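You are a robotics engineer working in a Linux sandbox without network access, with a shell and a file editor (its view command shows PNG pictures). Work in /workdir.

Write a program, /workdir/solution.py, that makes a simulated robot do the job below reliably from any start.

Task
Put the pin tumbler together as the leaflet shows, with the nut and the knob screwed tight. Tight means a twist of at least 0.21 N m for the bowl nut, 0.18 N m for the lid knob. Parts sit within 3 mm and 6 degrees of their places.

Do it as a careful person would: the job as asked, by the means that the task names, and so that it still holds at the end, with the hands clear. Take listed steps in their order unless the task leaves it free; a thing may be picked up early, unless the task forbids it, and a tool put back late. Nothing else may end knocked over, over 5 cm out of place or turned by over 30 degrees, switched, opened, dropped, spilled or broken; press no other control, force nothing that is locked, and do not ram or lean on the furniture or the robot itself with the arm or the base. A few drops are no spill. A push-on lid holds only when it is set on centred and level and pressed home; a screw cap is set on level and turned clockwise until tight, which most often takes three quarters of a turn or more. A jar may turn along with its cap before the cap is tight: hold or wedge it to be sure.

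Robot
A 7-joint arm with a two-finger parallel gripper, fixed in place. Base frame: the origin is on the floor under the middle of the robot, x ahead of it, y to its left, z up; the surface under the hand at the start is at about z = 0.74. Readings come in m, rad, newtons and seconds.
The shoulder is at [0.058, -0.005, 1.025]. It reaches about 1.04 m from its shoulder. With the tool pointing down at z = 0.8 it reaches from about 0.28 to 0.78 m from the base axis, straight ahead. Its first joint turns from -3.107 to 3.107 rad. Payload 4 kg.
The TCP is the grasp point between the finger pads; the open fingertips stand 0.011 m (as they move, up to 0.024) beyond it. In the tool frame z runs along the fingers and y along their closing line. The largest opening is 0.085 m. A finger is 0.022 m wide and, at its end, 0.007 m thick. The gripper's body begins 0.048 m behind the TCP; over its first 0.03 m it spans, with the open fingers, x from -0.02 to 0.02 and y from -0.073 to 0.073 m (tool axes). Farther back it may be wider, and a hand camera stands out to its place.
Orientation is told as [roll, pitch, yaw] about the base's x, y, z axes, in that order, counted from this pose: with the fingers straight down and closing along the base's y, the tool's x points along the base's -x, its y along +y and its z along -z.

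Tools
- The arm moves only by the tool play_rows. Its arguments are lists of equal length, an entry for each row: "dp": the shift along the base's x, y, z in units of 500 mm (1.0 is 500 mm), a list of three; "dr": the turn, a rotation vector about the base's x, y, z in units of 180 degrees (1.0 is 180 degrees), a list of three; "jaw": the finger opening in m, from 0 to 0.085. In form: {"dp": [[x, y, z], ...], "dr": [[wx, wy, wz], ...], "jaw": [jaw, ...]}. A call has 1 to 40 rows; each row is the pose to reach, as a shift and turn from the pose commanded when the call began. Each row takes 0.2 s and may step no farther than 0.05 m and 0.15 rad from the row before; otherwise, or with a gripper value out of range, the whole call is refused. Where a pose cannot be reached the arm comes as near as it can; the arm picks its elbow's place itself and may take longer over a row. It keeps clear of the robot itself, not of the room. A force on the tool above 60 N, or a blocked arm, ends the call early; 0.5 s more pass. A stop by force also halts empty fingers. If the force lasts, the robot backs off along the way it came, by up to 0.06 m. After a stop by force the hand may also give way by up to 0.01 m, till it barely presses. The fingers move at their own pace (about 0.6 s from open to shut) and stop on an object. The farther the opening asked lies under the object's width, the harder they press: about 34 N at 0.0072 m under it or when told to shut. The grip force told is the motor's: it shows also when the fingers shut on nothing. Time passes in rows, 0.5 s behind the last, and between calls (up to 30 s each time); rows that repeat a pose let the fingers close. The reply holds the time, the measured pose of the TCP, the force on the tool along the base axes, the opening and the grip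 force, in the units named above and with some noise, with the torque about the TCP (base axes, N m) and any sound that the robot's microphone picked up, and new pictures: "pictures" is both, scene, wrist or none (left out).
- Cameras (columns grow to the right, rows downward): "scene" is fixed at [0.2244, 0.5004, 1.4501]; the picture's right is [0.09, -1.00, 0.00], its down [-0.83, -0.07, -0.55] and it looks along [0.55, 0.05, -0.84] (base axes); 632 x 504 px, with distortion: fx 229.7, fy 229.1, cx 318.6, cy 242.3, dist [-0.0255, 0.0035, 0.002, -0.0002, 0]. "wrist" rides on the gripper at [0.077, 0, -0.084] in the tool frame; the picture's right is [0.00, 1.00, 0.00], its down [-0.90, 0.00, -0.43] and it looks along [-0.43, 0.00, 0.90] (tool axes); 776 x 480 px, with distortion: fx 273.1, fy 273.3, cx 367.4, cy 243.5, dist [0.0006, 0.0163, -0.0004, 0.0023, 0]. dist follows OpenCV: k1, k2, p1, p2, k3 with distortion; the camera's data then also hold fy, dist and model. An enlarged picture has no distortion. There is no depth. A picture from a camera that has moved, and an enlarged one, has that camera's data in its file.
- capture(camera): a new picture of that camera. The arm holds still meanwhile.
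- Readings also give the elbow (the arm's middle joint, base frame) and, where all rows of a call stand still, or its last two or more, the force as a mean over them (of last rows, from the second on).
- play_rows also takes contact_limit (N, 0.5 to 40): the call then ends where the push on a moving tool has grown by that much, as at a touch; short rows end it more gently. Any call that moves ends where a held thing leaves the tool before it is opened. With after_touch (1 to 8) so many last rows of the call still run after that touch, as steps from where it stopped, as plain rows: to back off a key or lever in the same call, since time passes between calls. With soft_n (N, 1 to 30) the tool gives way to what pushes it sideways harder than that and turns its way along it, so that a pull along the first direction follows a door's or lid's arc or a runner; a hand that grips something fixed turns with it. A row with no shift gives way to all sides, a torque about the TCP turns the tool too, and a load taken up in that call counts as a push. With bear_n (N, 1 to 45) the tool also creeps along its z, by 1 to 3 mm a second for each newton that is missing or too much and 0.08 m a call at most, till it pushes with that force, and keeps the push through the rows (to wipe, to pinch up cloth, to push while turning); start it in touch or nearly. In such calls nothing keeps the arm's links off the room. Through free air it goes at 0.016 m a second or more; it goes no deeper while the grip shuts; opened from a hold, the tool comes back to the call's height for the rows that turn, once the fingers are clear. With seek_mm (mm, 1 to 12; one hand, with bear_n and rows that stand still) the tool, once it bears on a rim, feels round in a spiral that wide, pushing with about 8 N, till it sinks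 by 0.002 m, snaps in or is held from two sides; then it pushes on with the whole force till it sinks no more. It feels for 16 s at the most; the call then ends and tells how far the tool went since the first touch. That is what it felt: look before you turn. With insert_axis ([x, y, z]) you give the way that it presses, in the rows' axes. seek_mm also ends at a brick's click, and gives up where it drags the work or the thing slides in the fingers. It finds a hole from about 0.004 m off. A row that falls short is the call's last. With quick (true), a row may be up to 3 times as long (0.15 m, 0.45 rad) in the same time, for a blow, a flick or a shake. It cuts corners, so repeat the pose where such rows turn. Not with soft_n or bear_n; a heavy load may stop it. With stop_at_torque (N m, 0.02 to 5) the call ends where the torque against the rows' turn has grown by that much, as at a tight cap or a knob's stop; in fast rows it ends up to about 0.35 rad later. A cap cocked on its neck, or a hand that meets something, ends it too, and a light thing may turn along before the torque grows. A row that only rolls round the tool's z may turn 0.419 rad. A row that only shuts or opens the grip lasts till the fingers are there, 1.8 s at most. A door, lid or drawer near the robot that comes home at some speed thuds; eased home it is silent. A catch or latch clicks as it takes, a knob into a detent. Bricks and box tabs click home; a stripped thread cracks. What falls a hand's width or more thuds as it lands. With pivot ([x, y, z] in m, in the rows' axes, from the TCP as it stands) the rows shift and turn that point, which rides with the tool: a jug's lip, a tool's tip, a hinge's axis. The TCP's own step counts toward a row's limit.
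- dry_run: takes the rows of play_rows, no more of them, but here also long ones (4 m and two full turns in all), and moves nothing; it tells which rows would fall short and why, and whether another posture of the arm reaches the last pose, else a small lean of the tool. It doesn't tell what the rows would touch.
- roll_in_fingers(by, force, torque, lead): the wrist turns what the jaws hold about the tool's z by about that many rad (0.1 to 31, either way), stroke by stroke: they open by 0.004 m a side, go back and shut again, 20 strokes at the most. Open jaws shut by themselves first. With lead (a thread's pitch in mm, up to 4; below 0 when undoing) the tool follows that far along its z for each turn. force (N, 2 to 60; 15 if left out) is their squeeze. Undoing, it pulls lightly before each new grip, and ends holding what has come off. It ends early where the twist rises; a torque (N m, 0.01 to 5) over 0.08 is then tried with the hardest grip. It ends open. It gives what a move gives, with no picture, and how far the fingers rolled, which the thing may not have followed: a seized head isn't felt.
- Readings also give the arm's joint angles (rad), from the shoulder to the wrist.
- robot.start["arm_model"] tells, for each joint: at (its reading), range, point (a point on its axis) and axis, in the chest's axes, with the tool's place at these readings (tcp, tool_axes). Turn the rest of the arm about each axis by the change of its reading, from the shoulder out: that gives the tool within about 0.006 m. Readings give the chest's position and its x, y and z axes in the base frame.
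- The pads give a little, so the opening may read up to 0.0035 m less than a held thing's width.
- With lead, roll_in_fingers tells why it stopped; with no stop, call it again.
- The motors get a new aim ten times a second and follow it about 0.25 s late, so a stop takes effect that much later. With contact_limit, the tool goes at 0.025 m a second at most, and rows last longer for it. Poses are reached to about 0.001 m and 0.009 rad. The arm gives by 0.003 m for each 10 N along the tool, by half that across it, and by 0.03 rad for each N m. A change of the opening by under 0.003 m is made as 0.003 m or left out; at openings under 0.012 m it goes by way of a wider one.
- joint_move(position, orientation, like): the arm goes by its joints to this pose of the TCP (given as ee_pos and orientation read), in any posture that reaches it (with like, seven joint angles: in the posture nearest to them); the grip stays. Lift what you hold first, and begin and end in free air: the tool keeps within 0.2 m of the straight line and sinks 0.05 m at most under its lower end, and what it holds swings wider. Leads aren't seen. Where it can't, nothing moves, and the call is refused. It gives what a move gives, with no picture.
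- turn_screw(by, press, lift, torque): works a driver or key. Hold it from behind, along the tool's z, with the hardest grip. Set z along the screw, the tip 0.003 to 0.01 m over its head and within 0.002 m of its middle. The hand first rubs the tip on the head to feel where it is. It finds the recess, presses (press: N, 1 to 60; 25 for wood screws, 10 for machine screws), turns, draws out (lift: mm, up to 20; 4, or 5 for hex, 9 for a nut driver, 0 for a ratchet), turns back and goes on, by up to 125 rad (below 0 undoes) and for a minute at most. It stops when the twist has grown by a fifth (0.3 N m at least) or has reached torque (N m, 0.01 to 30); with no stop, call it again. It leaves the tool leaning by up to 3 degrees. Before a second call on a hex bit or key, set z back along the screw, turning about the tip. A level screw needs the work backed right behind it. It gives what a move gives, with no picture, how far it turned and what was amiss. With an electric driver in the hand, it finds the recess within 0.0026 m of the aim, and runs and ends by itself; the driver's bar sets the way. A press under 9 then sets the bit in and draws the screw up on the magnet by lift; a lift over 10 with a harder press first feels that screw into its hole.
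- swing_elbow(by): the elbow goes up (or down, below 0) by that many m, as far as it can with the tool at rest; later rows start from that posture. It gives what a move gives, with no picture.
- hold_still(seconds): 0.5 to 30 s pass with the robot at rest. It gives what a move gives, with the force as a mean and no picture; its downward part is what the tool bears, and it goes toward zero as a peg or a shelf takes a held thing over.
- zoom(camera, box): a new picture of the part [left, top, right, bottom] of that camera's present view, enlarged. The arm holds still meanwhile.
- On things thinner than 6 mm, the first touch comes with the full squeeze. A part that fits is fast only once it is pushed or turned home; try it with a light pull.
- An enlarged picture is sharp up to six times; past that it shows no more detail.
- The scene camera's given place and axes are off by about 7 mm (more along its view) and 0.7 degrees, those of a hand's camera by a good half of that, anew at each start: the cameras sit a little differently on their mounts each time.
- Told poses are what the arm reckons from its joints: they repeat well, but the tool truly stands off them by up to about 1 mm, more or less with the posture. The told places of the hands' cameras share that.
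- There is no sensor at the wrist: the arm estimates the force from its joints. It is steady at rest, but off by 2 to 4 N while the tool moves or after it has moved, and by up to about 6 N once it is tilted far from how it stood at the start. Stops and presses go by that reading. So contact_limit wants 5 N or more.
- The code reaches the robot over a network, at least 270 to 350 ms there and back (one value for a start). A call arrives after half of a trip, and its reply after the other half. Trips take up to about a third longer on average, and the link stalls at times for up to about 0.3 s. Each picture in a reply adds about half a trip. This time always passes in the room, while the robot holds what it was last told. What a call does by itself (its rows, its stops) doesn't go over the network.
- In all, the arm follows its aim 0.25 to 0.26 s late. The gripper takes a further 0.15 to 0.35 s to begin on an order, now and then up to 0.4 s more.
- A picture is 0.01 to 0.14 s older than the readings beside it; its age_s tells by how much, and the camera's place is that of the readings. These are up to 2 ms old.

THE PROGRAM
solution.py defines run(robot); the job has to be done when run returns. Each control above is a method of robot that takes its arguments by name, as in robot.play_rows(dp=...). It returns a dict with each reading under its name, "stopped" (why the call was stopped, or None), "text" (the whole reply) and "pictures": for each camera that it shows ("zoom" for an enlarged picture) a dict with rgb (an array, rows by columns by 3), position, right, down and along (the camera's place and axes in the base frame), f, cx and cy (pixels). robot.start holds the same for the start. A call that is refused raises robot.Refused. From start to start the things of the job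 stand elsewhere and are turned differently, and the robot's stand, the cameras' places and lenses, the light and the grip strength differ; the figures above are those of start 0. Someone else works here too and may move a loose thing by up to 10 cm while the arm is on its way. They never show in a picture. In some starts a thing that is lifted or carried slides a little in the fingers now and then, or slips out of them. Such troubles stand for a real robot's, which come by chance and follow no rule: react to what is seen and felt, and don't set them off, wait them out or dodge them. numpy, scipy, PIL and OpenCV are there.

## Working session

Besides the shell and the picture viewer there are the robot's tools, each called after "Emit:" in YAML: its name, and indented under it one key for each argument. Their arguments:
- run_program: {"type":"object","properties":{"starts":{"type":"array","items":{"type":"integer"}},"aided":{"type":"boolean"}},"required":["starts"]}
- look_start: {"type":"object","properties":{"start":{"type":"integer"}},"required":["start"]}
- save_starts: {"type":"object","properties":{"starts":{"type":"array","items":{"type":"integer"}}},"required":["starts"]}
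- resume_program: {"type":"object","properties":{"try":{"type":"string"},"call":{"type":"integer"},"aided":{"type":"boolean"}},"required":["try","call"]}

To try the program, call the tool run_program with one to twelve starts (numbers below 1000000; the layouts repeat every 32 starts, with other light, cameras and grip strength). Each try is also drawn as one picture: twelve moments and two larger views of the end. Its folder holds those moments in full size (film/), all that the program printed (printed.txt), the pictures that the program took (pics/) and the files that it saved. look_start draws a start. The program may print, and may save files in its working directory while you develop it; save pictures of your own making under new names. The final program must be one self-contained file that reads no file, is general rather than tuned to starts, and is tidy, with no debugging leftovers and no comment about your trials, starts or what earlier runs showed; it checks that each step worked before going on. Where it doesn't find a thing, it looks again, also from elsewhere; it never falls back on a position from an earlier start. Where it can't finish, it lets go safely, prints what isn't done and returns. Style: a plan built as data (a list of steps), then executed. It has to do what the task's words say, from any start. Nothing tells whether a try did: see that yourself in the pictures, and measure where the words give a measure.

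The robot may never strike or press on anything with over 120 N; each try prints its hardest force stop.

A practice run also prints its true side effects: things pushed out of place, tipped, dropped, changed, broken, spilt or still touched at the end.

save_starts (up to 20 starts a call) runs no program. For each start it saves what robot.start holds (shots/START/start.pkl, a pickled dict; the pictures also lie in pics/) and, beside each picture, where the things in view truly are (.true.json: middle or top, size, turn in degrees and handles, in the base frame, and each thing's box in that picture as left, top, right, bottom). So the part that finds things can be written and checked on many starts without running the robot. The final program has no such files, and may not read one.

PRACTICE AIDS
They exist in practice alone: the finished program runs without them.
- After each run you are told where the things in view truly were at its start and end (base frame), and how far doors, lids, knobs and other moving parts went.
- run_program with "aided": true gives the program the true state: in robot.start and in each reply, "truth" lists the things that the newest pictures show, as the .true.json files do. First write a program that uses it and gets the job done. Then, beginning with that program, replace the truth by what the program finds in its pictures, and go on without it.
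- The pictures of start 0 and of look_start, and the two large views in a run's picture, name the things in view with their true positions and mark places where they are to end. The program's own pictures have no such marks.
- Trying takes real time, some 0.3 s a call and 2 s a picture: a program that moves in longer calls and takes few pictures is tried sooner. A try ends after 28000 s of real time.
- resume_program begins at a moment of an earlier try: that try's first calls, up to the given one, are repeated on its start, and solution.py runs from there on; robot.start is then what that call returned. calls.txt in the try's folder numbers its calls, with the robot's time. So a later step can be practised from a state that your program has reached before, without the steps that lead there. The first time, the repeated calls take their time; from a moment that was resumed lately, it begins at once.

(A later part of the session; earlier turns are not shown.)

Emit:
run_program:
  starts: [1,2,3,5,39,11,12,14]
  aided: true

```text
start 1: the program ran to its end; ended at 343 s after 179 calls; force stops 0; side effects: none; picture: runs/021_start1/film.png
truly, at the start (base frame, m): coil spring middle [0.458, 0.219, 0.767], turned -49.0 degrees; coil spring middle [0.484, 0.188, 0.767], turned -49.0 degrees; coil spring middle [0.511, 0.158, 0.767], turned -49.0 degrees; coil spring middle [0.537, 0.128, 0.767], turned -49.0 degrees; motor deck middle [0.238, 0.517, 0.815], turned -24.0 degrees; tumbler bowl middle [0.316, 0.743, 0.782], turned -131.0 degrees; thick washer middle [0.566, 0.094, 0.756], turned -49.0 degrees; tumbler lid middle [0.689, 0.359, 0.751], turned -62.0 degrees; bowl nut middle [0.609, 0.045, 0.753], turned -49.0 degrees; lid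 knob middle [0.593, 0.183, 0.75], turned -115.0 degrees; spring board middle [0.54, 0.124, 0.749], turned -49.0 degrees
truly, at the end (base frame, m): coil spring middle [0.533, 0.446, 0.809], turned -47.0 degrees; coil spring middle [0.473, 0.506, 0.809], turned 18.0 degrees; coil spring middle [0.414, 0.446, 0.809], turned -3.0 degrees; coil spring middle [0.474, 0.387, 0.809], turned 43.0 degrees; motor deck middle [0.238, 0.517, 0.815], turned -24.0 degrees; tumbler bowl middle [0.316, 0.743, 0.782], turned -131.0 degrees; thick washer middle [0.566, 0.094, 0.756], turned -49.0 degrees; tumbler lid middle [0.689, 0.359, 0.751], turned -62.0 degrees; bowl nut middle [0.609, 0.045, 0.753], turned -49.0 degrees; lid knob middle [0.593, 0.183, 0.75], turned -115.0 degrees; spring board middle [0.54, 0.124, 0.749], turned -49.0 degrees
put spring 1: the spring has slipped out of the fingers
put spring 2: the spring has slipped out of the fingers
put spring 3: the spring has slipped out of the fingers
put spring 3: the spring lay on its side and has been set down anew
put spring 4: the spring has slipped out of the fingers
The pin tumbler is put together.

start 2: the program ran to its end; ended at 429 s after 218 calls; force stops 0; side effects: none; picture: runs/021_start2/film.png
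truly, at the start (base frame, m): coil spring middle [0.41, 0.18, 0.767], turned -42.0 degrees; coil spring middle [0.44, 0.153, 0.767], turned -42.0 degrees; coil spring middle [0.47, 0.127, 0.767], turned -42.0 degrees; coil spring middle [0.5, 0.1, 0.767], turned -42.0 degrees; motor deck middle [0.203, 0.481, 0.815], turned -155.0 degrees; tumbler bowl middle [0.303, 0.705, 0.782], turned 124.0 degrees; thick washer middle [0.534, 0.07, 0.756], turned -42.0 degrees; tumbler lid middle [0.687, 0.217, 0.751], turned -175.0 degrees; bowl nut middle [0.582, 0.027, 0.753], turned -42.0 degrees; lid knob middle [0.827, 0.065, 0.75], turned -79.0 degrees; spring board middle [0.504, 0.097, 0.749], turned -42.0 degrees
truly, at the end (base frame, m): coil spring middle [0.533, 0.375, 0.809], turned -32.0 degrees; coil spring middle [0.474, 0.434, 0.809], turned 39.0 degrees; coil spring middle [0.414, 0.374, 0.809], turned 32.0 degrees; coil spring middle [0.474, 0.315, 0.809], turned 79.0 degrees; motor deck middle [0.203, 0.481, 0.815], turned -155.0 degrees; tumbler bowl middle [0.303, 0.705, 0.782], turned 124.0 degrees; thick washer middle [0.534, 0.07, 0.756], turned -42.0 degrees; tumbler lid middle [0.687, 0.217, 0.751], turned -175.0 degrees; bowl nut middle [0.582, 0.027, 0.753], turned -42.0 degrees; lid knob middle [0.827, 0.065, 0.75], turned -79.0 degrees; spring board middle [0.504, 0.097, 0.749], turned -42.0 degrees; tumbler base middle [0.474, 0.375, 0.771], turned -45.0 degrees
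put spring 1: the spring has slipped out of the fingers
put spring 1: the spring lay on its side and has been set down anew
put spring 1: the spring lay on its side and has been set down anew
put spring 2: the spring has slipped out of the fingers
put spring 3: the spring has slipped out of the fingers
put spring 4: the spring has slipped out of the fingers
put spring 4: the spring lay on its side and has been set down anew
The pin tumbler is put together.

start 3: the program ran to its end; ended at 339 s after 181 calls; force stops 0; side effects: none; picture: runs/021_start3/film.png
truly, at the start (base frame, m): coil spring middle [0.402, 0.229, 0.767], turned -44.0 degrees; coil spring middle [0.431, 0.201, 0.767], turned -44.0 degrees; coil spring middle [0.459, 0.174, 0.767], turned -44.0 degrees; coil spring middle [0.488, 0.146, 0.767], turned -44.0 degrees; motor deck middle [0.155, 0.52, 0.815], turned 36.0 degrees; tumbler bowl middle [0.347, 0.784, 0.782], turned -40.0 degrees; thick washer middle [0.52, 0.114, 0.756], turned -44.0 degrees; tumbler lid middle [0.642, 0.248, 0.751], turned 16.0 degrees; bowl nut middle [0.567, 0.069, 0.753], turned -44.0 degrees; lid knob middle [0.769, 0.094, 0.75], turned -85.0 degrees; tumbler base middle [0.438, 0.41, 0.771], turned -45.0 degrees
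truly, at the end (base frame, m): coil spring middle [0.497, 0.411, 0.809], turned -56.0 degrees; coil spring middle [0.438, 0.47, 0.809], turned 97.0 degrees; coil spring middle [0.378, 0.41, 0.809], turned 56.0 degrees; coil spring middle [0.438, 0.351, 0.809], turned -54.0 degrees; motor deck middle [0.155, 0.52, 0.815], turned 36.0 degrees; tumbler bowl middle [0.347, 0.784, 0.782], turned -40.0 degrees; thick washer middle [0.52, 0.114, 0.756], turned -44.0 degrees; tumbler lid middle [0.665, 0.195, 0.751], turned 12.0 degrees; bowl nut middle [0.567, 0.069, 0.753], turned -44.0 degrees; lid knob middle [0.769, 0.094, 0.75], turned -85.0 degrees; spring board middle [0.491, 0.142, 0.749], turned -44.0 degrees; tumbler base middle [0.438, 0.41, 0.771], turned -45.0 degrees
put spring 1: the spring has slipped out of the fingers
put spring 2: the spring has slipped out of the fingers
put spring 2: the spring lay on its side and has been set down anew
put spring 3: the spring has slipped out of the fingers
put spring 4: the spring has slipped out of the fingers
The pin tumbler is put together.

start 5: the program ran to its end; ended at 415 s after 203 calls; force stops 0; side effects: none; picture: runs/021_start5/film.png
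truly, at the start (base frame, m): coil spring middle [0.452, 0.276, 0.767], turned -53.0 degrees; coil spring middle [0.476, 0.244, 0.767], turned -53.0 degrees; coil spring middle [0.5, 0.213, 0.767], turned -53.0 degrees; coil spring middle [0.525, 0.181, 0.767], turned -53.0 degrees; motor deck middle [0.259, 0.48, 0.815], turned 170.0 degrees; tumbler bowl middle [0.398, 0.766, 0.782], turned -4.0 degrees; thick washer middle [0.552, 0.145, 0.756], turned -53.0 degrees; tumbler lid middle [0.697, 0.274, 0.751], turned -125.0 degrees; bowl nut middle [0.591, 0.093, 0.753], turned -53.0 degrees; lid knob middle [0.718, 0.09, 0.75], turned 72.0 degrees; spring board middle [0.528, 0.177, 0.749], turned -53.0 degrees; tumbler base middle [0.509, 0.41, 0.771], turned -45.0 degrees
truly, at the end (base frame, m): coil spring middle [0.569, 0.41, 0.809], turned -66.0 degrees; coil spring middle [0.51, 0.47, 0.809], turned -74.0 degrees; coil spring middle [0.45, 0.41, 0.809], turned 63.0 degrees; coil spring middle [0.51, 0.351, 0.809], turned -82.0 degrees; motor deck middle [0.259, 0.48, 0.815], turned 170.0 degrees; tumbler bowl middle [0.398, 0.766, 0.782], turned -4.0 degrees; thick washer middle [0.552, 0.145, 0.756], turned -53.0 degrees; tumbler lid middle [0.697, 0.274, 0.751], turned -125.0 degrees; bowl nut middle [0.592, 0.094, 0.753], turned -53.0 degrees; lid knob middle [0.718, 0.09, 0.75], turned 72.0 degrees; spring board middle [0.528, 0.177, 0.749], turned -53.0 degrees; tumbler base middle [0.509, 0.41, 0.771], turned -45.0 degrees
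put spring 1: the spring has slipped out of the fingers
put spring 2: the spring has slipped out of the fingers
put spring 3: the spring has slipped out of the fingers
put spring 3: the spring has slipped out of the fingers
put spring 4: the spring has slipped out of the fingers
put spring 4: the spring lay on its side and has been set down anew
put spring 4: the spring lay on its side and has been set down anew
The pin tumbler is put together.

start 39: the program ran to its end; ended at 343 s after 171 calls; force stops 0; side effects: none; picture: runs/021_start39/film.png
truly, at the start (base frame, m): coil spring middle [0.545, 0.131, 0.767], turned -51.0 degrees; coil spring middle [0.57, 0.1, 0.767], turned -51.0 degrees; coil spring middle [0.595, 0.069, 0.767], turned -51.0 degrees; coil spring middle [0.621, 0.038, 0.767], turned -51.0 degrees; motor deck middle [0.315, 0.401, 0.815], turned -135.0 degrees; tumbler bowl middle [0.443, 0.555, 0.782], turned -45.0 degrees; thick washer middle [0.649, 0.003, 0.756], turned -51.0 degrees; tumbler lid middle [0.789, 0.188, 0.751], turned -162.0 degrees; bowl nut middle [0.69, -0.047, 0.753], turned -51.0 degrees; lid knob middle [0.917, 0.056, 0.75], turned 162.0 degrees; tumbler base middle [0.58, 0.34, 0.771], turned -45.0 degrees
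truly, at the end (base frame, m): coil spring middle [0.64, 0.34, 0.809], turned 98.0 degrees; coil spring middle [0.58, 0.399, 0.809], turned -8.0 degrees; coil spring middle [0.521, 0.339, 0.809], turned -7.0 degrees; coil spring middle [0.58, 0.28, 0.809], turned 22.0 degrees; motor deck middle [0.315, 0.401, 0.815], turned -135.0 degrees; tumbler bowl middle [0.443, 0.555, 0.782], turned -45.0 degrees; thick washer middle [0.649, 0.003, 0.756], turned -51.0 degrees; tumbler lid middle [0.789, 0.188, 0.751], turned -162.0 degrees; bowl nut middle [0.69, -0.047, 0.753], turned -51.0 degrees; lid knob middle [0.917, 0.056, 0.75], turned 162.0 degrees; spring board middle [0.623, 0.034, 0.749], turned -51.0 degrees; tumbler base middle [0.58, 0.34, 0.771], turned -45.0 degrees
put spring 1: the spring has slipped out of the fingers
put spring 1: the spring lay on its side and has been set down anew
put spring 2: the spring has slipped out of the fingers
put spring 3: the spring has slipped out of the fingers
put spring 4: the spring has slipped out of the fingers
The pin tumbler is put together.

start 11: the program ran to its end; ended at 341 s after 176 calls; force stops 0; side effects: none; picture: runs/021_start11/film.png
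truly, at the start (base frame, m): coil spring middle [0.495, 0.091, 0.767], turned -47.0 degrees; coil spring middle [0.523, 0.062, 0.767], turned -47.0 degrees; coil spring middle [0.55, 0.033, 0.767], turned -47.0 degrees; coil spring middle [0.577, 0.004, 0.767], turned -47.0 degrees; motor deck middle [0.278, 0.374, 0.815], turned -47.0 degrees; tumbler bowl middle [0.315, 0.633, 0.782], turned -37.0 degrees; thick washer middle [0.608, -0.029, 0.756], turned -47.0 degrees; tumbler lid middle [0.657, 0.176, 0.751], turned 124.0 degrees; bowl nut middle [0.653, -0.077, 0.753], turned -47.0 degrees; lid knob middle [0.733, -0.024, 0.75], turned -20.0 degrees; tumbler base middle [0.509, 0.339, 0.771], turned -45.0 degrees
truly, at the end (base frame, m): coil spring middle [0.569, 0.34, 0.809], turned -46.0 degrees; coil spring middle [0.509, 0.398, 0.809], turned -19.0 degrees; coil spring middle [0.45, 0.339, 0.809], turned -44.0 degrees; coil spring middle [0.51, 0.28, 0.809], turned -9.0 degrees; motor deck middle [0.278, 0.374, 0.815], turned -47.0 degrees; tumbler bowl middle [0.315, 0.633, 0.782], turned -37.0 degrees; thick washer middle [0.608, -0.029, 0.756], turned -47.0 degrees; tumbler lid middle [0.657, 0.176, 0.751], turned 124.0 degrees; bowl nut middle [0.653, -0.077, 0.753], turned -47.0 degrees; lid knob middle [0.733, -0.024, 0.75], turned -20.0 degrees; spring board middle [0.581, 0.0, 0.749], turned -47.0 degrees; tumbler base middle [0.509, 0.339, 0.771], turned -45.0 degrees
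put spring 1: the spring has slipped out of the fingers
put spring 2: the spring has slipped out of the fingers
put spring 3: the spring has slipped out of the fingers
put spring 3: the spring has slipped out of the fingers
put spring 4: the spring has slipped out of the fingers
The pin tumbler is put together.

start 12: the program ran to its end; ended at 328 s after 178 calls; force stops 0; side effects: none; picture: runs/021_start12/film.png
truly, at the start (base frame, m): coil spring middle [0.52, 0.239, 0.767], turned -39.0 degrees; coil spring middle [0.551, 0.213, 0.767], turned -39.0 degrees; coil spring middle [0.582, 0.188, 0.767], turned -39.0 degrees; coil spring middle [0.613, 0.163, 0.767], turned -39.0 degrees; motor deck middle [0.311, 0.469, 0.815], turned 121.0 degrees; tumbler bowl middle [0.486, 0.62, 0.782], turned -86.0 degrees; thick washer middle [0.648, 0.135, 0.756], turned -39.0 degrees; tumbler lid middle [0.833, 0.276, 0.751], turned -52.0 degrees; bowl nut middle [0.699, 0.094, 0.753], turned -39.0 degrees; lid knob middle [0.843, 0.069, 0.75], turned 0.0 degrees; tumbler base middle [0.615, 0.375, 0.771], turned -45.0 degrees; spring board middle [0.617, 0.16, 0.749], turned -39.0 degrees
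truly, at the end (base frame, m): coil spring middle [0.674, 0.375, 0.809], turned 130.0 degrees; coil spring middle [0.615, 0.435, 0.809], turned -34.0 degrees; coil spring middle [0.556, 0.376, 0.809], turned -39.0 degrees; coil spring middle [0.615, 0.316, 0.809], turned -48.0 degrees; motor deck middle [0.311, 0.469, 0.815], turned 121.0 degrees; tumbler bowl middle [0.486, 0.62, 0.782], turned -86.0 degrees; thick washer middle [0.648, 0.135, 0.756], turned -39.0 degrees; tumbler lid middle [0.833, 0.276, 0.751], turned -52.0 degrees; bowl nut middle [0.699, 0.094, 0.753], turned -39.0 degrees; lid knob middle [0.843, 0.069, 0.75], turned 0.0 degrees; spring board middle [0.617, 0.16, 0.749], turned -39.0 degrees; tumbler base middle [0.615, 0.375, 0.771], turned -45.0 degrees
put spring 1: the spring has slipped out of the fingers
put spring 1: the spring lay on its side and has been set down anew
put spring 2: the spring has slipped out of the fingers
put spring 3: the spring has slipped out of the fingers
put spring 4: the spring has slipped out of the fingers
The pin tumbler is put together.

start 14: the program ran to its end; ended at 522 s after 250 calls; force stops 0; side effects: none; picture: runs/021_start14/film.png
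truly, at the start (base frame, m): coil spring middle [0.57, 0.127, 0.767], turned -41.0 degrees; coil spring middle [0.6, 0.101, 0.767], turned -41.0 degrees; coil spring middle [0.63, 0.074, 0.767], turned -41.0 degrees; coil spring middle [0.66, 0.048, 0.767], turned -41.0 degrees; motor deck middle [0.285, 0.401, 0.815], turned -5.0 degrees; tumbler bowl middle [0.457, 0.573, 0.782], turned -134.0 degrees; thick washer middle [0.694, 0.018, 0.756], turned -41.0 degrees; tumbler lid middle [0.743, 0.218, 0.751], turned -47.0 degrees; bowl nut middle [0.743, -0.025, 0.753], turned -41.0 degrees; lid knob middle [0.876, 0.119, 0.75], turned -141.0 degrees
truly, at the end (base frame, m): coil spring middle [0.639, 0.34, 0.809], turned -68.0 degrees; coil spring middle [0.58, 0.4, 0.809], turned 98.0 degrees; coil spring middle [0.521, 0.34, 0.809], turned 47.0 degrees; coil spring middle [0.58, 0.28, 0.809], turned -46.0 degrees; motor deck middle [0.285, 0.401, 0.815], turned -5.0 degrees; tumbler bowl middle [0.457, 0.573, 0.782], turned -134.0 degrees; thick washer middle [0.694, 0.018, 0.756], turned -41.0 degrees; tumbler lid middle [0.743, 0.218, 0.751], turned -47.0 degrees; bowl nut middle [0.743, -0.025, 0.753], turned -41.0 degrees; lid knob middle [0.876, 0.119, 0.75], turned -141.0 degrees; spring board middle [0.664, 0.045, 0.749], turned -41.0 degrees; tumbler base middle [0.58, 0.34, 0.771], turned -45.0 degrees
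put spring 1: the spring has slipped out of the fingers
put spring 2: the spring has slipped out of the fingers
put spring 2: the spring lay on its side and has been set down anew
put spring 2: the spring lay on its side and has been set down anew
put spring 3: the spring has slipped out of the fingers
put spring 3: the spring lay on its side and has been set down anew
put spring 3: the spring lay on its side and has been set down anew
put spring 3: the spring lay on its side and has been set down anew
put spring 4: the spring has slipped out of the fingers
The pin tumbler is put together.
```

```bash
cd /workdir && cat src/*.py dev/log.py > solution.py
```

```text
(no output)
```

Emit:
run_program:
  starts: [64,65,66,67,68,69,70,71,72,73,74,75]
  aided: true

```text
start 64: the program ran to its end; ended at 757 s after 268 calls; force stops 0; side effects: none; picture: runs/022_start64/film.png
truly, at the start (base frame, m): coil spring middle [0.471, 0.234, 0.767], turned -43.0 degrees; coil spring middle [0.5, 0.207, 0.767], turned -43.0 degrees; coil spring middle [0.529, 0.179, 0.767], turned -43.0 degrees; coil spring middle [0.559, 0.152, 0.767], turned -43.0 degrees; motor deck middle [0.26, 0.455, 0.815], turned -10.0 degrees; tumbler bowl middle [0.424, 0.661, 0.782], turned -6.0 degrees; thick washer middle [0.592, 0.122, 0.756], turned -43.0 degrees; tumbler lid middle [0.705, 0.235, 0.751], turned -47.0 degrees; bowl nut middle [0.64, 0.077, 0.753], turned -43.0 degrees; lid knob middle [0.757, 0.022, 0.75], turned 5.0 degrees; tumbler base middle [0.544, 0.375, 0.771], turned -45.0 degrees; spring board middle [0.562, 0.149, 0.749], turned -43.0 degrees
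truly, at the end (base frame, m): coil spring middle [0.485, 0.374, 0.809], turned 42.0 degrees; coil spring middle [0.545, 0.315, 0.809], turned 26.0 degrees; motor deck middle [0.544, 0.375, 0.875], turned -44.0 degrees; tumbler bowl middle [0.544, 0.375, 0.874], turned -56.0 degrees; thick washer middle [0.544, 0.376, 0.896], turned 24.0 degrees; tumbler lid middle [0.544, 0.376, 0.921], turned -28.0 degrees; bowl nut middle [0.544, 0.375, 0.904], turned 13.0 degrees; lid knob middle [0.544, 0.375, 0.942], turned -13.0 degrees; spring board middle [0.562, 0.149, 0.749], turned -43.0 degrees; tumbler base middle [0.544, 0.375, 0.771], turned -45.0 degrees
The pin tumbler is put together.

start 65: the program ran to its end; ended at 764 s after 262 calls; force stops 0; side effects: none; picture: runs/022_start65/film.png
truly, at the start (base frame, m): coil spring middle [0.458, 0.219, 0.767], turned -49.0 degrees; coil spring middle [0.484, 0.188, 0.767], turned -49.0 degrees; coil spring middle [0.511, 0.158, 0.767], turned -49.0 degrees; coil spring middle [0.537, 0.128, 0.767], turned -49.0 degrees; motor deck middle [0.238, 0.517, 0.815], turned -24.0 degrees; tumbler bowl middle [0.316, 0.743, 0.782], turned -131.0 degrees; thick washer middle [0.566, 0.094, 0.756], turned -49.0 degrees; tumbler lid middle [0.689, 0.359, 0.751], turned -62.0 degrees; bowl nut middle [0.609, 0.045, 0.753], turned -49.0 degrees; lid knob middle [0.593, 0.183, 0.75], turned -115.0 degrees; tumbler base middle [0.474, 0.446, 0.771], turned -45.0 degrees; spring board middle [0.54, 0.124, 0.749], turned -49.0 degrees
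truly, at the end (base frame, m): coil spring middle [0.533, 0.445, 0.809], turned 45.0 degrees; coil spring middle [0.474, 0.386, 0.809], turned 41.0 degrees; motor deck middle [0.474, 0.445, 0.875], turned -44.0 degrees; tumbler bowl middle [0.474, 0.446, 0.874], turned 151.0 degrees; thick washer middle [0.474, 0.445, 0.896], turned 33.0 degrees; tumbler lid middle [0.475, 0.446, 0.921], turned -44.0 degrees; bowl nut middle [0.474, 0.445, 0.904], turned 20.0 degrees; lid knob middle [0.474, 0.445, 0.942], turned -126.0 degrees; spring board middle [0.54, 0.124, 0.749], turned -49.0 degrees
The pin tumbler is put together.

start 66: the program ran to its end; ended at 764 s after 258 calls; force stops 0; side effects: none; picture: runs/022_start66/film.png
truly, at the start (base frame, m): coil spring middle [0.41, 0.18, 0.767], turned -42.0 degrees; coil spring middle [0.44, 0.153, 0.767], turned -42.0 degrees; coil spring middle [0.47, 0.127, 0.767], turned -42.0 degrees; coil spring middle [0.5, 0.1, 0.767], turned -42.0 degrees; motor deck middle [0.203, 0.481, 0.815], turned -155.0 degrees; tumbler bowl middle [0.303, 0.705, 0.782], turned 124.0 degrees; thick washer middle [0.534, 0.07, 0.756], turned -42.0 degrees; tumbler lid middle [0.687, 0.217, 0.751], turned -175.0 degrees; bowl nut middle [0.582, 0.027, 0.753], turned -42.0 degrees; lid knob middle [0.827, 0.065, 0.75], turned -79.0 degrees; tumbler base middle [0.474, 0.375, 0.771], turned -45.0 degrees
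truly, at the end (base frame, m): coil spring middle [0.533, 0.376, 0.809], turned 44.0 degrees; coil spring middle [0.474, 0.316, 0.809], turned 36.0 degrees; motor deck middle [0.473, 0.375, 0.875], turned 136.0 degrees; tumbler bowl middle [0.474, 0.375, 0.874], turned 113.0 degrees; thick washer middle [0.474, 0.375, 0.896], turned 26.0 degrees; tumbler lid middle [0.474, 0.375, 0.921], turned -150.0 degrees; bowl nut middle [0.473, 0.375, 0.904], turned 15.0 degrees; lid knob middle [0.473, 0.375, 0.942], turned -89.0 degrees; spring board middle [0.504, 0.097, 0.749], turned -42.0 degrees; tumbler base middle [0.474, 0.375, 0.771], turned -45.0 degrees
The pin tumbler is put together.

start 67: the program ran to its end; ended at 774 s after 263 calls; force stops 0; side effects: none; picture: runs/022_start67/film.png
truly, at the start (base frame, m): coil spring middle [0.402, 0.229, 0.767], turned -44.0 degrees; coil spring middle [0.431, 0.201, 0.767], turned -44.0 degrees; coil spring middle [0.459, 0.174, 0.767], turned -44.0 degrees; coil spring middle [0.488, 0.146, 0.767], turned -44.0 degrees; motor deck middle [0.155, 0.52, 0.815], turned 36.0 degrees; tumbler bowl middle [0.347, 0.784, 0.782], turned -40.0 degrees; thick washer middle [0.52, 0.114, 0.756], turned -44.0 degrees; tumbler lid middle [0.642, 0.248, 0.751], turned 16.0 degrees; bowl nut middle [0.567, 0.069, 0.753], turned -44.0 degrees; lid knob middle [0.769, 0.094, 0.75], turned -85.0 degrees; tumbler base middle [0.438, 0.41, 0.771], turned -45.0 degrees; spring board middle [0.491, 0.142, 0.749], turned -44.0 degrees
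truly, at the end (base frame, m): coil spring middle [0.498, 0.411, 0.809], turned 45.0 degrees; coil spring middle [0.439, 0.351, 0.809], turned 46.0 degrees; motor deck middle [0.438, 0.41, 0.875], turned 46.0 degrees; tumbler bowl middle [0.439, 0.41, 0.874], turned -50.0 degrees; thick washer middle [0.439, 0.41, 0.896], turned 31.0 degrees; tumbler lid middle [0.439, 0.41, 0.921], turned 39.0 degrees; bowl nut middle [0.438, 0.41, 0.904], turned 20.0 degrees; lid knob middle [0.438, 0.41, 0.942], turned -91.0 degrees; spring board middle [0.491, 0.142, 0.749], turned -44.0 degrees
The pin tumbler is put together.

start 68: the program ran to its end; ended at 744 s after 262 calls; force stops 0; side effects: none; picture: runs/022_start68/film.png
truly, at the start (base frame, m): coil spring middle [0.516, 0.124, 0.767], turned -38.0 degrees; coil spring middle [0.548, 0.099, 0.767], turned -38.0 degrees; coil spring middle [0.58, 0.075, 0.767], turned -38.0 degrees; coil spring middle [0.611, 0.05, 0.767], turned -38.0 degrees; motor deck middle [0.312, 0.406, 0.815], turned -132.0 degrees; tumbler bowl middle [0.374, 0.675, 0.782], turned 2.0 degrees; thick washer middle [0.647, 0.023, 0.756], turned -38.0 degrees; tumbler lid middle [0.717, 0.179, 0.751], turned -53.0 degrees; bowl nut middle [0.698, -0.017, 0.753], turned -38.0 degrees; lid knob middle [0.849, 0.084, 0.75], turned -178.0 degrees; spring board middle [0.615, 0.047, 0.749], turned -38.0 degrees
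truly, at the end (base frame, m): coil spring middle [0.544, 0.435, 0.809], turned 45.0 degrees; coil spring middle [0.485, 0.375, 0.809], turned 43.0 degrees; coil spring middle [0.545, 0.316, 0.809], turned 27.0 degrees; motor deck middle [0.544, 0.375, 0.875], turned -134.0 degrees; tumbler bowl middle [0.545, 0.375, 0.874], turned -2.0 degrees; thick washer middle [0.545, 0.375, 0.896], turned 24.0 degrees; tumbler lid middle [0.545, 0.375, 0.921], turned -34.0 degrees; bowl nut middle [0.544, 0.375, 0.904], turned 5.0 degrees; lid knob middle [0.544, 0.375, 0.942], turned 167.0 degrees; spring board middle [0.615, 0.047, 0.749], turned -38.0 degrees; tumbler base middle [0.544, 0.375, 0.771], turned -45.0 degrees
The pin tumbler is put together.

start 69: the program ran to its end; ended at 785 s after 286 calls; force stops 0; side effects: none; picture: runs/022_start69/film.png
truly, at the start (base frame, m): coil spring middle [0.452, 0.276, 0.767], turned -53.0 degrees; coil spring middle [0.476, 0.244, 0.767], turned -53.0 degrees; coil spring middle [0.5, 0.213, 0.767], turned -53.0 degrees; coil spring middle [0.525, 0.181, 0.767], turned -53.0 degrees; motor deck middle [0.259, 0.48, 0.815], turned 170.0 degrees; tumbler bowl middle [0.398, 0.766, 0.782], turned -4.0 degrees; thick washer middle [0.552, 0.145, 0.756], turned -53.0 degrees; tumbler lid middle [0.697, 0.274, 0.751], turned -125.0 degrees; bowl nut middle [0.591, 0.093, 0.753], turned -53.0 degrees; lid knob middle [0.718, 0.09, 0.75], turned 72.0 degrees; spring board middle [0.528, 0.177, 0.749], turned -53.0 degrees
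truly, at the end (base frame, m): coil spring middle [0.568, 0.41, 0.809], turned -128.0 degrees; coil spring middle [0.508, 0.351, 0.809], turned 41.0 degrees; motor deck middle [0.509, 0.41, 0.875], turned 135.0 degrees; tumbler bowl middle [0.509, 0.411, 0.874], turned -8.0 degrees; thick washer middle [0.508, 0.41, 0.896], turned 24.0 degrees; tumbler lid middle [0.509, 0.411, 0.921], turned -107.0 degrees; bowl nut middle [0.509, 0.41, 0.904], turned 9.0 degrees; lid knob middle [0.509, 0.41, 0.942], turned 57.0 degrees; spring board middle [0.528, 0.177, 0.749], turned -53.0 degrees; tumbler base middle [0.509, 0.41, 0.771], turned -45.0 degrees
The pin tumbler is put together.

start 70: the program ran to its end; ended at 956 s after 318 calls; force stops 0; side effects: none; picture: runs/022_start70/film.png
truly, at the start (base frame, m): coil spring middle [0.527, 0.202, 0.767], turned -46.0 degrees; coil spring middle [0.555, 0.174, 0.767], turned -46.0 degrees; coil spring middle [0.583, 0.145, 0.767], turned -46.0 degrees; coil spring middle [0.611, 0.117, 0.767], turned -46.0 degrees; motor deck middle [0.26, 0.462, 0.815], turned -115.0 degrees; tumbler bowl middle [0.388, 0.626, 0.782], turned -42.0 degrees; thick washer middle [0.643, 0.084, 0.756], turned -46.0 degrees; tumbler lid middle [0.734, 0.32, 0.751], turned 138.0 degrees; bowl nut middle [0.688, 0.038, 0.753], turned -46.0 degrees; lid knob middle [0.876, 0.18, 0.75], turned 107.0 degrees; spring board middle [0.615, 0.113, 0.749], turned -46.0 degrees
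truly, at the end (base frame, m): coil spring middle [0.604, 0.446, 0.809], turned 43.0 degrees; coil spring middle [0.545, 0.386, 0.809], turned 43.0 degrees; motor deck middle [0.544, 0.446, 0.875], turned -134.0 degrees; tumbler bowl middle [0.545, 0.446, 0.874], turned -58.0 degrees; thick washer middle [0.545, 0.446, 0.896], turned 25.0 degrees; tumbler lid middle [0.545, 0.446, 0.921], turned 157.0 degrees; bowl nut middle [0.544, 0.446, 0.904], turned 21.0 degrees; lid knob middle [0.544, 0.446, 0.942], turned 96.0 degrees; spring board middle [0.615, 0.113, 0.749], turned -46.0 degrees
put motor deck: the motor deck has slipped out of the fingers
put bowl: the bowl does not keep its place in the fingers
put bowl: the bowl has slipped out of the fingers
The pin tumbler is put together.

start 71: the program ran to its end; ended at 806 s after 293 calls; force stops 0; side effects: none; picture: runs/022_start71/film.png
truly, at the start (base frame, m): coil spring middle [0.545, 0.131, 0.767], turned -51.0 degrees; coil spring middle [0.57, 0.1, 0.767], turned -51.0 degrees; coil spring middle [0.595, 0.069, 0.767], turned -51.0 degrees; coil spring middle [0.621, 0.038, 0.767], turned -51.0 degrees; motor deck middle [0.315, 0.401, 0.815], turned -135.0 degrees; tumbler bowl middle [0.443, 0.555, 0.782], turned -45.0 degrees; thick washer middle [0.649, 0.003, 0.756], turned -51.0 degrees; tumbler lid middle [0.789, 0.188, 0.751], turned -162.0 degrees; bowl nut middle [0.69, -0.047, 0.753], turned -51.0 degrees; lid knob middle [0.917, 0.056, 0.75], turned 162.0 degrees; tumbler base middle [0.58, 0.34, 0.771], turned -45.0 degrees
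truly, at the end (base frame, m): coil spring middle [0.52, 0.339, 0.809], turned 18.0 degrees; coil spring middle [0.58, 0.28, 0.809], turned -60.0 degrees; motor deck middle [0.58, 0.34, 0.875], turned -134.0 degrees; tumbler bowl middle [0.58, 0.34, 0.874], turned -72.0 degrees; thick washer middle [0.58, 0.34, 0.896], turned 17.0 degrees; tumbler lid middle [0.58, 0.34, 0.921], turned -143.0 degrees; bowl nut middle [0.58, 0.34, 0.904], turned 8.0 degrees; lid knob middle [0.58, 0.34, 0.942], turned 155.0 degrees; spring board middle [0.624, 0.034, 0.749], turned -51.0 degrees; tumbler base middle [0.58, 0.34, 0.771], turned -45.0 degrees
put spring 4: the spring has slipped out of the fingers
The pin tumbler is put together.

start 72: the program ran to its end; ended at 823 s after 287 calls; force stops 0; side effects: none; picture: runs/022_start72/film.png
truly, at the start (base frame, m): coil spring middle [0.496, 0.258, 0.767], turned -42.0 degrees; coil spring middle [0.526, 0.231, 0.767], turned -42.0 degrees; coil spring middle [0.556, 0.205, 0.767], turned -42.0 degrees; coil spring middle [0.585, 0.178, 0.767], turned -42.0 degrees; motor deck middle [0.283, 0.46, 0.815], turned -134.0 degrees; tumbler bowl middle [0.436, 0.635, 0.782], turned 39.0 degrees; thick washer middle [0.619, 0.148, 0.756], turned -42.0 degrees; tumbler lid middle [0.777, 0.292, 0.751], turned -57.0 degrees; bowl nut middle [0.668, 0.105, 0.753], turned -42.0 degrees; lid knob middle [0.871, 0.102, 0.75], turned -152.0 degrees; spring board middle [0.589, 0.175, 0.749], turned -42.0 degrees
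truly, at the end (base frame, m): coil spring middle [0.52, 0.41, 0.809], turned 43.0 degrees; coil spring middle [0.58, 0.351, 0.809], turned 23.0 degrees; motor deck middle [0.58, 0.41, 0.875], turned -134.0 degrees; tumbler bowl middle [0.579, 0.41, 0.874], turned 8.0 degrees; thick washer middle [0.579, 0.411, 0.896], turned 24.0 degrees; tumbler lid middle [0.579, 0.41, 0.921], turned -37.0 degrees; bowl nut middle [0.58, 0.41, 0.904], turned 15.0 degrees; lid knob middle [0.58, 0.41, 0.942], turned -166.0 degrees; spring board middle [0.589, 0.175, 0.749], turned -41.0 degrees; tumbler base middle [0.58, 0.41, 0.771], turned -45.0 degrees
put spring 4: the spring has slipped out of the fingers
The pin tumbler is put together.

start 73: the program ran to its end; ended at 809 s after 280 calls; force stops 0; side effects: none; picture: runs/022_start73/film.png
truly, at the start (base frame, m): coil spring middle [0.533, 0.175, 0.767], turned -43.0 degrees; coil spring middle [0.562, 0.148, 0.767], turned -43.0 degrees; coil spring middle [0.591, 0.121, 0.767], turned -43.0 degrees; coil spring middle [0.62, 0.093, 0.767], turned -43.0 degrees; motor deck middle [0.334, 0.429, 0.815], turned 131.0 degrees; tumbler bowl middle [0.39, 0.67, 0.782], turned -119.0 degrees; thick washer middle [0.653, 0.063, 0.756], turned -43.0 degrees; tumbler lid middle [0.824, 0.282, 0.751], turned -101.0 degrees; bowl nut middle [0.7, 0.018, 0.753], turned -43.0 degrees; lid knob middle [0.803, 0.016, 0.75], turned -159.0 degrees; tumbler base middle [0.58, 0.41, 0.771], turned -45.0 degrees
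truly, at the end (base frame, m): coil spring middle [0.579, 0.47, 0.809], turned 43.0 degrees; coil spring middle [0.52, 0.41, 0.809], turned 46.0 degrees; coil spring middle [0.58, 0.351, 0.809], turned 35.0 degrees; motor deck middle [0.58, 0.41, 0.875], turned 136.0 degrees; tumbler bowl middle [0.58, 0.41, 0.874], turned -131.0 degrees; thick washer middle [0.58, 0.41, 0.896], turned 23.0 degrees; tumbler lid middle [0.58, 0.411, 0.921], turned -81.0 degrees; bowl nut middle [0.58, 0.41, 0.904], turned 15.0 degrees; lid knob middle [0.58, 0.41, 0.942], turned -165.0 degrees; spring board middle [0.624, 0.09, 0.749], turned -43.0 degrees; tumbler base middle [0.58, 0.41, 0.771], turned -45.0 degrees
The pin tumbler is put together.

start 74: the program ran to its end; ended at 838 s after 265 calls; force stops 0; side effects: none; picture: runs/022_start74/film.png
truly, at the start (base frame, m): coil spring middle [0.476, 0.166, 0.767], turned -43.0 degrees; coil spring middle [0.505, 0.139, 0.767], turned -43.0 degrees; coil spring middle [0.535, 0.112, 0.767], turned -43.0 degrees; coil spring middle [0.564, 0.085, 0.767], turned -43.0 degrees; motor deck middle [0.219, 0.401, 0.815], turned -11.0 degrees; tumbler bowl middle [0.327, 0.59, 0.782], turned -47.0 degrees; thick washer middle [0.597, 0.054, 0.756], turned -43.0 degrees; tumbler lid middle [0.693, 0.205, 0.751], turned -53.0 degrees; bowl nut middle [0.645, 0.01, 0.753], turned -43.0 degrees; lid knob middle [0.807, 0.025, 0.75], turned 37.0 degrees; spring board middle [0.568, 0.081, 0.749], turned -43.0 degrees
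truly, at the end (base frame, m): coil spring middle [0.568, 0.34, 0.809], turned 36.0 degrees; coil spring middle [0.45, 0.339, 0.809], turned 43.0 degrees; coil spring middle [0.51, 0.28, 0.809], turned 29.0 degrees; motor deck middle [0.509, 0.34, 0.875], turned -44.0 degrees; tumbler bowl middle [0.509, 0.339, 0.874], turned -84.0 degrees; thick washer middle [0.51, 0.339, 0.896], turned 22.0 degrees; tumbler lid middle [0.51, 0.34, 0.921], turned -27.0 degrees; bowl nut middle [0.509, 0.34, 0.904], turned 14.0 degrees; lid knob middle [0.509, 0.34, 0.942], turned 35.0 degrees; spring board middle [0.568, 0.081, 0.749], turned -43.0 degrees; tumbler base middle [0.509, 0.34, 0.771], turned -45.0 degrees
The pin tumbler is put together.

start 75: the program ran to its end; ended at 802 s after 264 calls; force stops 0; side effects: none; picture: runs/022_start75/film.png
truly, at the start (base frame, m): coil spring middle [0.495, 0.091, 0.767], turned -47.0 degrees; coil spring middle [0.523, 0.062, 0.767], turned -47.0 degrees; coil spring middle [0.55, 0.033, 0.767], turned -47.0 degrees; coil spring middle [0.577, 0.004, 0.767], turned -47.0 degrees; motor deck middle [0.278, 0.374, 0.815], turned -47.0 degrees; tumbler bowl middle [0.315, 0.633, 0.782], turned -37.0 degrees; thick washer middle [0.608, -0.029, 0.756], turned -47.0 degrees; tumbler lid middle [0.657, 0.176, 0.751], turned 124.0 degrees; bowl nut middle [0.653, -0.076, 0.753], turned -47.0 degrees; lid knob middle [0.733, -0.024, 0.75], turned -20.0 degrees; spring board middle [0.581, 0.0, 0.749], turned -47.0 degrees; tumbler base middle [0.509, 0.34, 0.771], turned -45.0 degrees
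truly, at the end (base frame, m): coil spring middle [0.568, 0.339, 0.809], turned 34.0 degrees; coil spring middle [0.509, 0.28, 0.809], turned 28.0 degrees; motor deck middle [0.509, 0.34, 0.875], turned -45.0 degrees; tumbler bowl middle [0.509, 0.34, 0.874], turned -73.0 degrees; thick washer middle [0.509, 0.34, 0.896], turned 22.0 degrees; tumbler lid middle [0.509, 0.34, 0.921], turned 144.0 degrees; bowl nut middle [0.509, 0.34, 0.904], turned 12.0 degrees; lid knob middle [0.509, 0.34, 0.942], turned -25.0 degrees; spring board middle [0.581, 0.0, 0.749], turned -47.0 degrees; tumbler base middle [0.509, 0.34, 0.771], turned -45.0 degrees
put lid: the lid has slipped out of the fingers
The pin tumbler is put together.
```

```bash
cd /workdir && for s in 64 65 66 67 68 69 70 71 72 73 74 75; do echo "== $s"; grep -E "STEP tighten|rolled|roll" runs/022_start$s/log.txt | sed -E 's/ +arm.*Tz/ Tz/; s/ q \[[^]]*\]//' | cut -c1-250; done | head -150
```

```text
== 64
 308.9 STEP tighten nut
 380.6 Tz 0.12 op 45.9  fingers rolled: 15.359 | strokes: 6
 452.4 Tz 0.11 op 47.6  fingers rolled: 15.359 | strokes: 6
 503.3 Tz 0.14 op 46.8  fingers rolled: 7.226 | strokes: 5 | stopped: the twist at the wrist rose to the torque asked for
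 520.8 Tz 0.20 op 46.8  fingers rolled: 0.192 | strokes: 2 | stopped: the twist at the wrist rose to the torque asked for
 589.2 STEP tighten lid knob
 660.3 Tz 0.25 op 54.0  fingers rolled: 15.533 | strokes: 6
 705.5 Tz 0.18 op 52.1  fingers rolled: 8.901 | strokes: 4
 730.1 Tz 0.11 op 52.1  fingers rolled: 1.204 | strokes: 3 | stopped: the twist at the wrist rose to the torque asked for
 749.3 Tz 0.19 op 53.2  fingers rolled: 0.035 | strokes: 2 | stopped: the twist at the wrist rose to the torque asked for
== 65
 319.4 STEP tighten nut
 389.8 Tz -0.07 op 47.2  fingers rolled: 15.359 | strokes: 6
 461.3 Tz -0.05 op 47.7  fingers rolled: 15.533 | strokes: 6
 513.0 Tz -0.04 op 46.4  fingers rolled: 7.261 | strokes: 5 | stopped: the twist at the wrist rose to the torque asked for
 531.0 Tz -0.10 op 48.0  fingers rolled: 0.035 | strokes: 2 | stopped: the twist at the wrist rose to the torque asked for
 591.1 STEP tighten lid knob
 663.4 Tz -0.10 op 53.1  fingers rolled: 15.533 | strokes: 6
 719.4 Tz -0.26 op 54.1  fingers rolled: 9.704 | strokes: 5
 738.0 Tz -0.15 op 53.1  fingers rolled: 0.209 | strokes: 2 | stopped: the twist at the wrist rose to the torque asked for
 755.6 Tz -0.22 op 52.5  fingers rolled: 0.035 | strokes: 2 | stopped: the twist at the wrist rose to the torque asked for
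== 66
 319.0 STEP tighten nut
 390.9 Tz 0.18 op 46.8  fingers rolled: 15.882 | strokes: 6
 463.8 Tz 0.15 op 47.6  fingers rolled: 15.882 | strokes: 6
 514.1 Tz 0.03 op 47.6  fingers rolled: 6.475 | strokes: 5 | stopped: the twist at the wrist rose to the torque asked for
 532.6 Tz 0.02 op 47.6  fingers rolled: 0.209 | strokes: 2 | stopped: the twist at the wrist rose to the torque asked for
 599.4 STEP tighten lid knob
 671.5 Tz 0.09 op 54.0  fingers rolled: 15.708 | strokes: 6
 736.6 Tz 0.24 op 53.2  fingers rolled: 9.983 | strokes: 6 | stopped: the twist at the wrist rose to the torque asked for
 754.5 Tz 0.21 op 54.0  fingers rolled: 0.017 | strokes: 2 | stopped: the twist at the wrist rose to the torque asked for
== 67
 323.3 STEP tighten nut
 396.1 Tz -0.09 op 47.2  fingers rolled: 15.882 | strokes: 6
 470.6 Tz -0.02 op 47.6  fingers rolled: 15.882 | strokes: 6
 520.9 Tz -0.02 op 47.6  fingers rolled: 6.475 | strokes: 5 | stopped: the twist at the wrist rose to the torque asked for
 540.6 Tz -0.02 op 47.2  fingers rolled: 0.681 | strokes: 2 | stopped: the twist at the wrist rose to the torque asked for
 608.0 STEP tighten lid knob
 680.8 Tz 0.06 op 53.8  fingers rolled: 15.708 | strokes: 6
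 746.7 Tz -0.05 op 54.2  fingers rolled: 9.879 | strokes: 6 | stopped: the twist at the wrist rose to the torque asked for
 765.2 Tz 0.08 op 53.4  fingers rolled: 0.035 | strokes: 2 | stopped: the twist at the wrist rose to the torque asked for
== 68
 295.8 STEP tighten nut
 365.9 Tz -0.01 op 46.7  fingers rolled: 15.359 | strokes: 6
 436.8 Tz -0.06 op 47.7  fingers rolled: 15.359 | strokes: 6
 487.9 Tz -0.05 op 46.7  fingers rolled: 7.226 | strokes: 5 | stopped: the twist at the wrist rose to the torque asked for
 505.6 Tz -0.04 op 46.7  fingers rolled: 0.192 | strokes: 2 | stopped: the twist at the wrist rose to the torque asked for
 572.2 STEP tighten lid knob
 643.6 Tz -0.15 op 54.0  fingers rolled: 15.533 | strokes: 6
 708.7 Tz -0.05 op 53.2  fingers rolled: 9.826 | strokes: 6 | stopped: the twist at the wrist rose to the torque asked for
 735.7 Tz 0.10 op 53.2  fingers rolled: 0.035 | strokes: 2 | stopped: the twist at the wrist rose to the torque asked for
== 69
 342.4 STEP tighten nut
 413.9 Tz -0.20 op 46.9  fingers rolled: 15.533 | strokes: 6
 486.9 Tz -0.07 op 47.3  fingers rolled: 15.533 | strokes: 6
 537.3 Tz -0.18 op 46.9  fingers rolled: 7.051 | strokes: 5 | stopped: the twist at the wrist rose to the torque asked for
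 556.2 Tz -0.20 op 47.3  fingers rolled: 0.367 | strokes: 2 | stopped: the twist at the wrist rose to the torque asked for
 618.4 STEP tighten lid knob
 690.7 Tz -0.13 op 53.7  fingers rolled: 15.533 | strokes: 6
 734.6 Tz -0.22 op 51.9  fingers rolled: 8.465 | strokes: 4
 759.5 Tz -0.11 op 53.2  fingers rolled: 1.588 | strokes: 3 | stopped: the twist at the wrist rose to the torque asked for
 777.5 Tz -0.13 op 53.7  fingers rolled: 0.035 | strokes: 2 | stopped: the twist at the wrist rose to the torque asked for
== 70
 480.4 STEP tighten nut
 552.0 Tz 0.20 op 47.3  fingers rolled: 15.359 | strokes: 6
 623.4 Tz 0.21 op 47.6  fingers rolled: 15.359 | strokes: 6
 679.4 Tz 0.33 op 47.9  fingers rolled: 7.871 | strokes: 5 | stopped: the twist at the wrist rose to the torque asked for
 697.3 Tz 0.11 op 46.9  fingers rolled: 2.496 | strokes: 2
 718.9 Tz 0.13 op 47.6  fingers rolled: 0.681 | strokes: 2 | stopped: the twist at the wrist rose to the torque asked for
 788.1 STEP tighten lid knob
 861.6 Tz 0.04 op 53.9  fingers rolled: 15.359 | strokes: 6
 928.3 Tz 0.17 op 54.2  fingers rolled: 10.297 | strokes: 6 | stopped: the twist at the wrist rose to the torque asked for
 947.1 Tz 0.17 op 54.2  fingers rolled: 0.192 | strokes: 2 | stopped: the twist at the wrist rose to the torque asked for
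== 71
 329.9 STEP tighten nut
 400.7 Tz 0.12 op 46.1  fingers rolled: 15.359 | strokes: 6
 472.8 Tz 0.06 op 47.7  fingers rolled: 15.533 | strokes: 6
 524.8 Tz -0.06 op 46.1  fingers rolled: 7.261 | strokes: 5 | stopped: the twist at the wrist rose to the torque asked for
 542.2 Tz 0.08 op 48.0  fingers rolled: 0.035 | strokes: 2 | stopped: the twist at the wrist rose to the torque asked for
 615.3 STEP tighten lid knob
 687.1 Tz -0.06 op 53.1  fingers rolled: 15.533 | strokes: 6
 744.3 Tz -0.04 op 53.8  fingers rolled: 9.582 | strokes: 5
 764.2 Tz 0.03 op 51.8  fingers rolled: 0.489 | strokes: 2 | stopped: the twist at the wrist rose to the torque asked for
 792.2 Tz -0.04 op 54.1  fingers rolled: 0.035 | strokes: 2 | stopped: the twist at the wrist rose to the torque asked for
== 72
 347.6 STEP tighten nut
 418.7 Tz -0.17 op 47.4  fingers rolled: 15.359 | strokes: 6
 492.7 Tz -0.03 op 47.7  fingers rolled: 15.533 | strokes: 6
 547.6 Tz -0.09 op 46.6  fingers rolled: 7.069 | strokes: 5 | stopped: it turns too hard, or the strokes slip, at about 0.39 N m
 566.3 Tz -0.11 op 48.1  fingers rolled: 2.496 | strokes: 2
 589.5 Tz -0.10 op 47.4  fingers rolled: 0.559 | strokes: 2 | stopped: the twist at the wrist rose to the torque asked for
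 658.0 STEP tighten lid knob
 729.8 Tz -0.04 op 53.3  fingers rolled: 15.359 | strokes: 6
 796.2 Tz -0.07 op 54.4  fingers rolled: 10.036 | strokes: 6 | stopped: the twist at the wrist rose to the torque asked for
 814.3 Tz -0.12 op 53.3  fingers rolled: 0.035 | strokes: 2 | stopped: the twist at the wrist rose to the torque asked for
== 73
 312.7 STEP tighten nut
 382.9 Tz -0.02 op 47.1  fingers rolled: 15.359 | strokes: 6
 456.1 Tz 0.03 op 47.6  fingers rolled: 15.359 | strokes: 6
 518.7 Tz 0.03 op 47.6  fingers rolled: 7.051 | strokes: 6 | stopped: the twist at the wrist rose to the torque asked for
 549.0 Tz -0.07 op 47.1  fingers rolled: 1.658 | strokes: 4 | stopped: the twist at the wrist rose to the torque asked for
 619.3 STEP tighten lid knob
 690.5 Tz 0.07 op 53.1  fingers rolled: 15.359 | strokes: 6
 745.8 Tz 0.12 op 53.1  fingers rolled: 10.315 | strokes: 5
 773.6 Tz 0.09 op 54.1  fingers rolled: 0.035 | strokes: 2 | stopped: the twist at the wrist rose to the torque asked for
 801.4 Tz -0.06 op 52.4  fingers rolled: 0.035 | strokes: 2 | stopped: the twist at the wrist rose to the torque asked for
== 74
 319.1 STEP tighten nut
 390.7 Tz -0.19 op 47.1  fingers rolled: 15.882 | strokes: 6
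 463.9 Tz -0.23 op 47.6  fingers rolled: 15.882 | strokes: 6
 535.7 Tz 0.10 op 48.1  fingers rolled: 10.612 | strokes: 6 | stopped: it turns too hard, or the strokes slip, at about 0.40 N m
 552.7 Tz -0.16 op 48.1  fingers rolled: 2.496 | strokes: 2
 575.1 Tz -0.09 op 47.1  fingers rolled: 0.681 | strokes: 2 | stopped: the twist at the wrist rose to the torque asked for
 672.4 STEP tighten lid knob
 743.6 Tz -0.06 op 54.1  fingers rolled: 15.708 | strokes: 6
 808.6 Tz -0.27 op 54.5  fingers rolled: 9.564 | strokes: 6 | stopped: the twist at the wrist rose to the torque asked for
 828.0 Tz -0.18 op 54.5  fingers rolled: 0.035 | strokes: 2 | stopped: the twist at the wrist rose to the torque asked for
== 75
 317.2 STEP tighten nut
 389.9 Tz -0.16 op 46.7  fingers rolled: 15.882 | strokes: 6
 463.4 Tz -0.04 op 47.7  fingers rolled: 15.882 | strokes: 6
 514.1 Tz -0.19 op 47.4  fingers rolled: 6.475 | strokes: 5 | stopped: the twist at the wrist rose to the torque asked for
 531.6 Tz -0.19 op 47.4  fingers rolled: 0.192 | strokes: 2 | stopped: the twist at the wrist rose to the torque asked for
 636.1 STEP tighten lid knob
 707.6 Tz 0.02 op 53.1  fingers rolled: 15.708 | strokes: 6
 773.6 Tz -0.06 op 51.8  fingers rolled: 10.001 | strokes: 6 | stopped: the twist at the wrist rose to the torque asked for
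 793.0 Tz -0.07 op 54.4  fingers rolled: 0.227 | strokes: 2 | stopped: the twist at the wrist rose to the torque asked for
```

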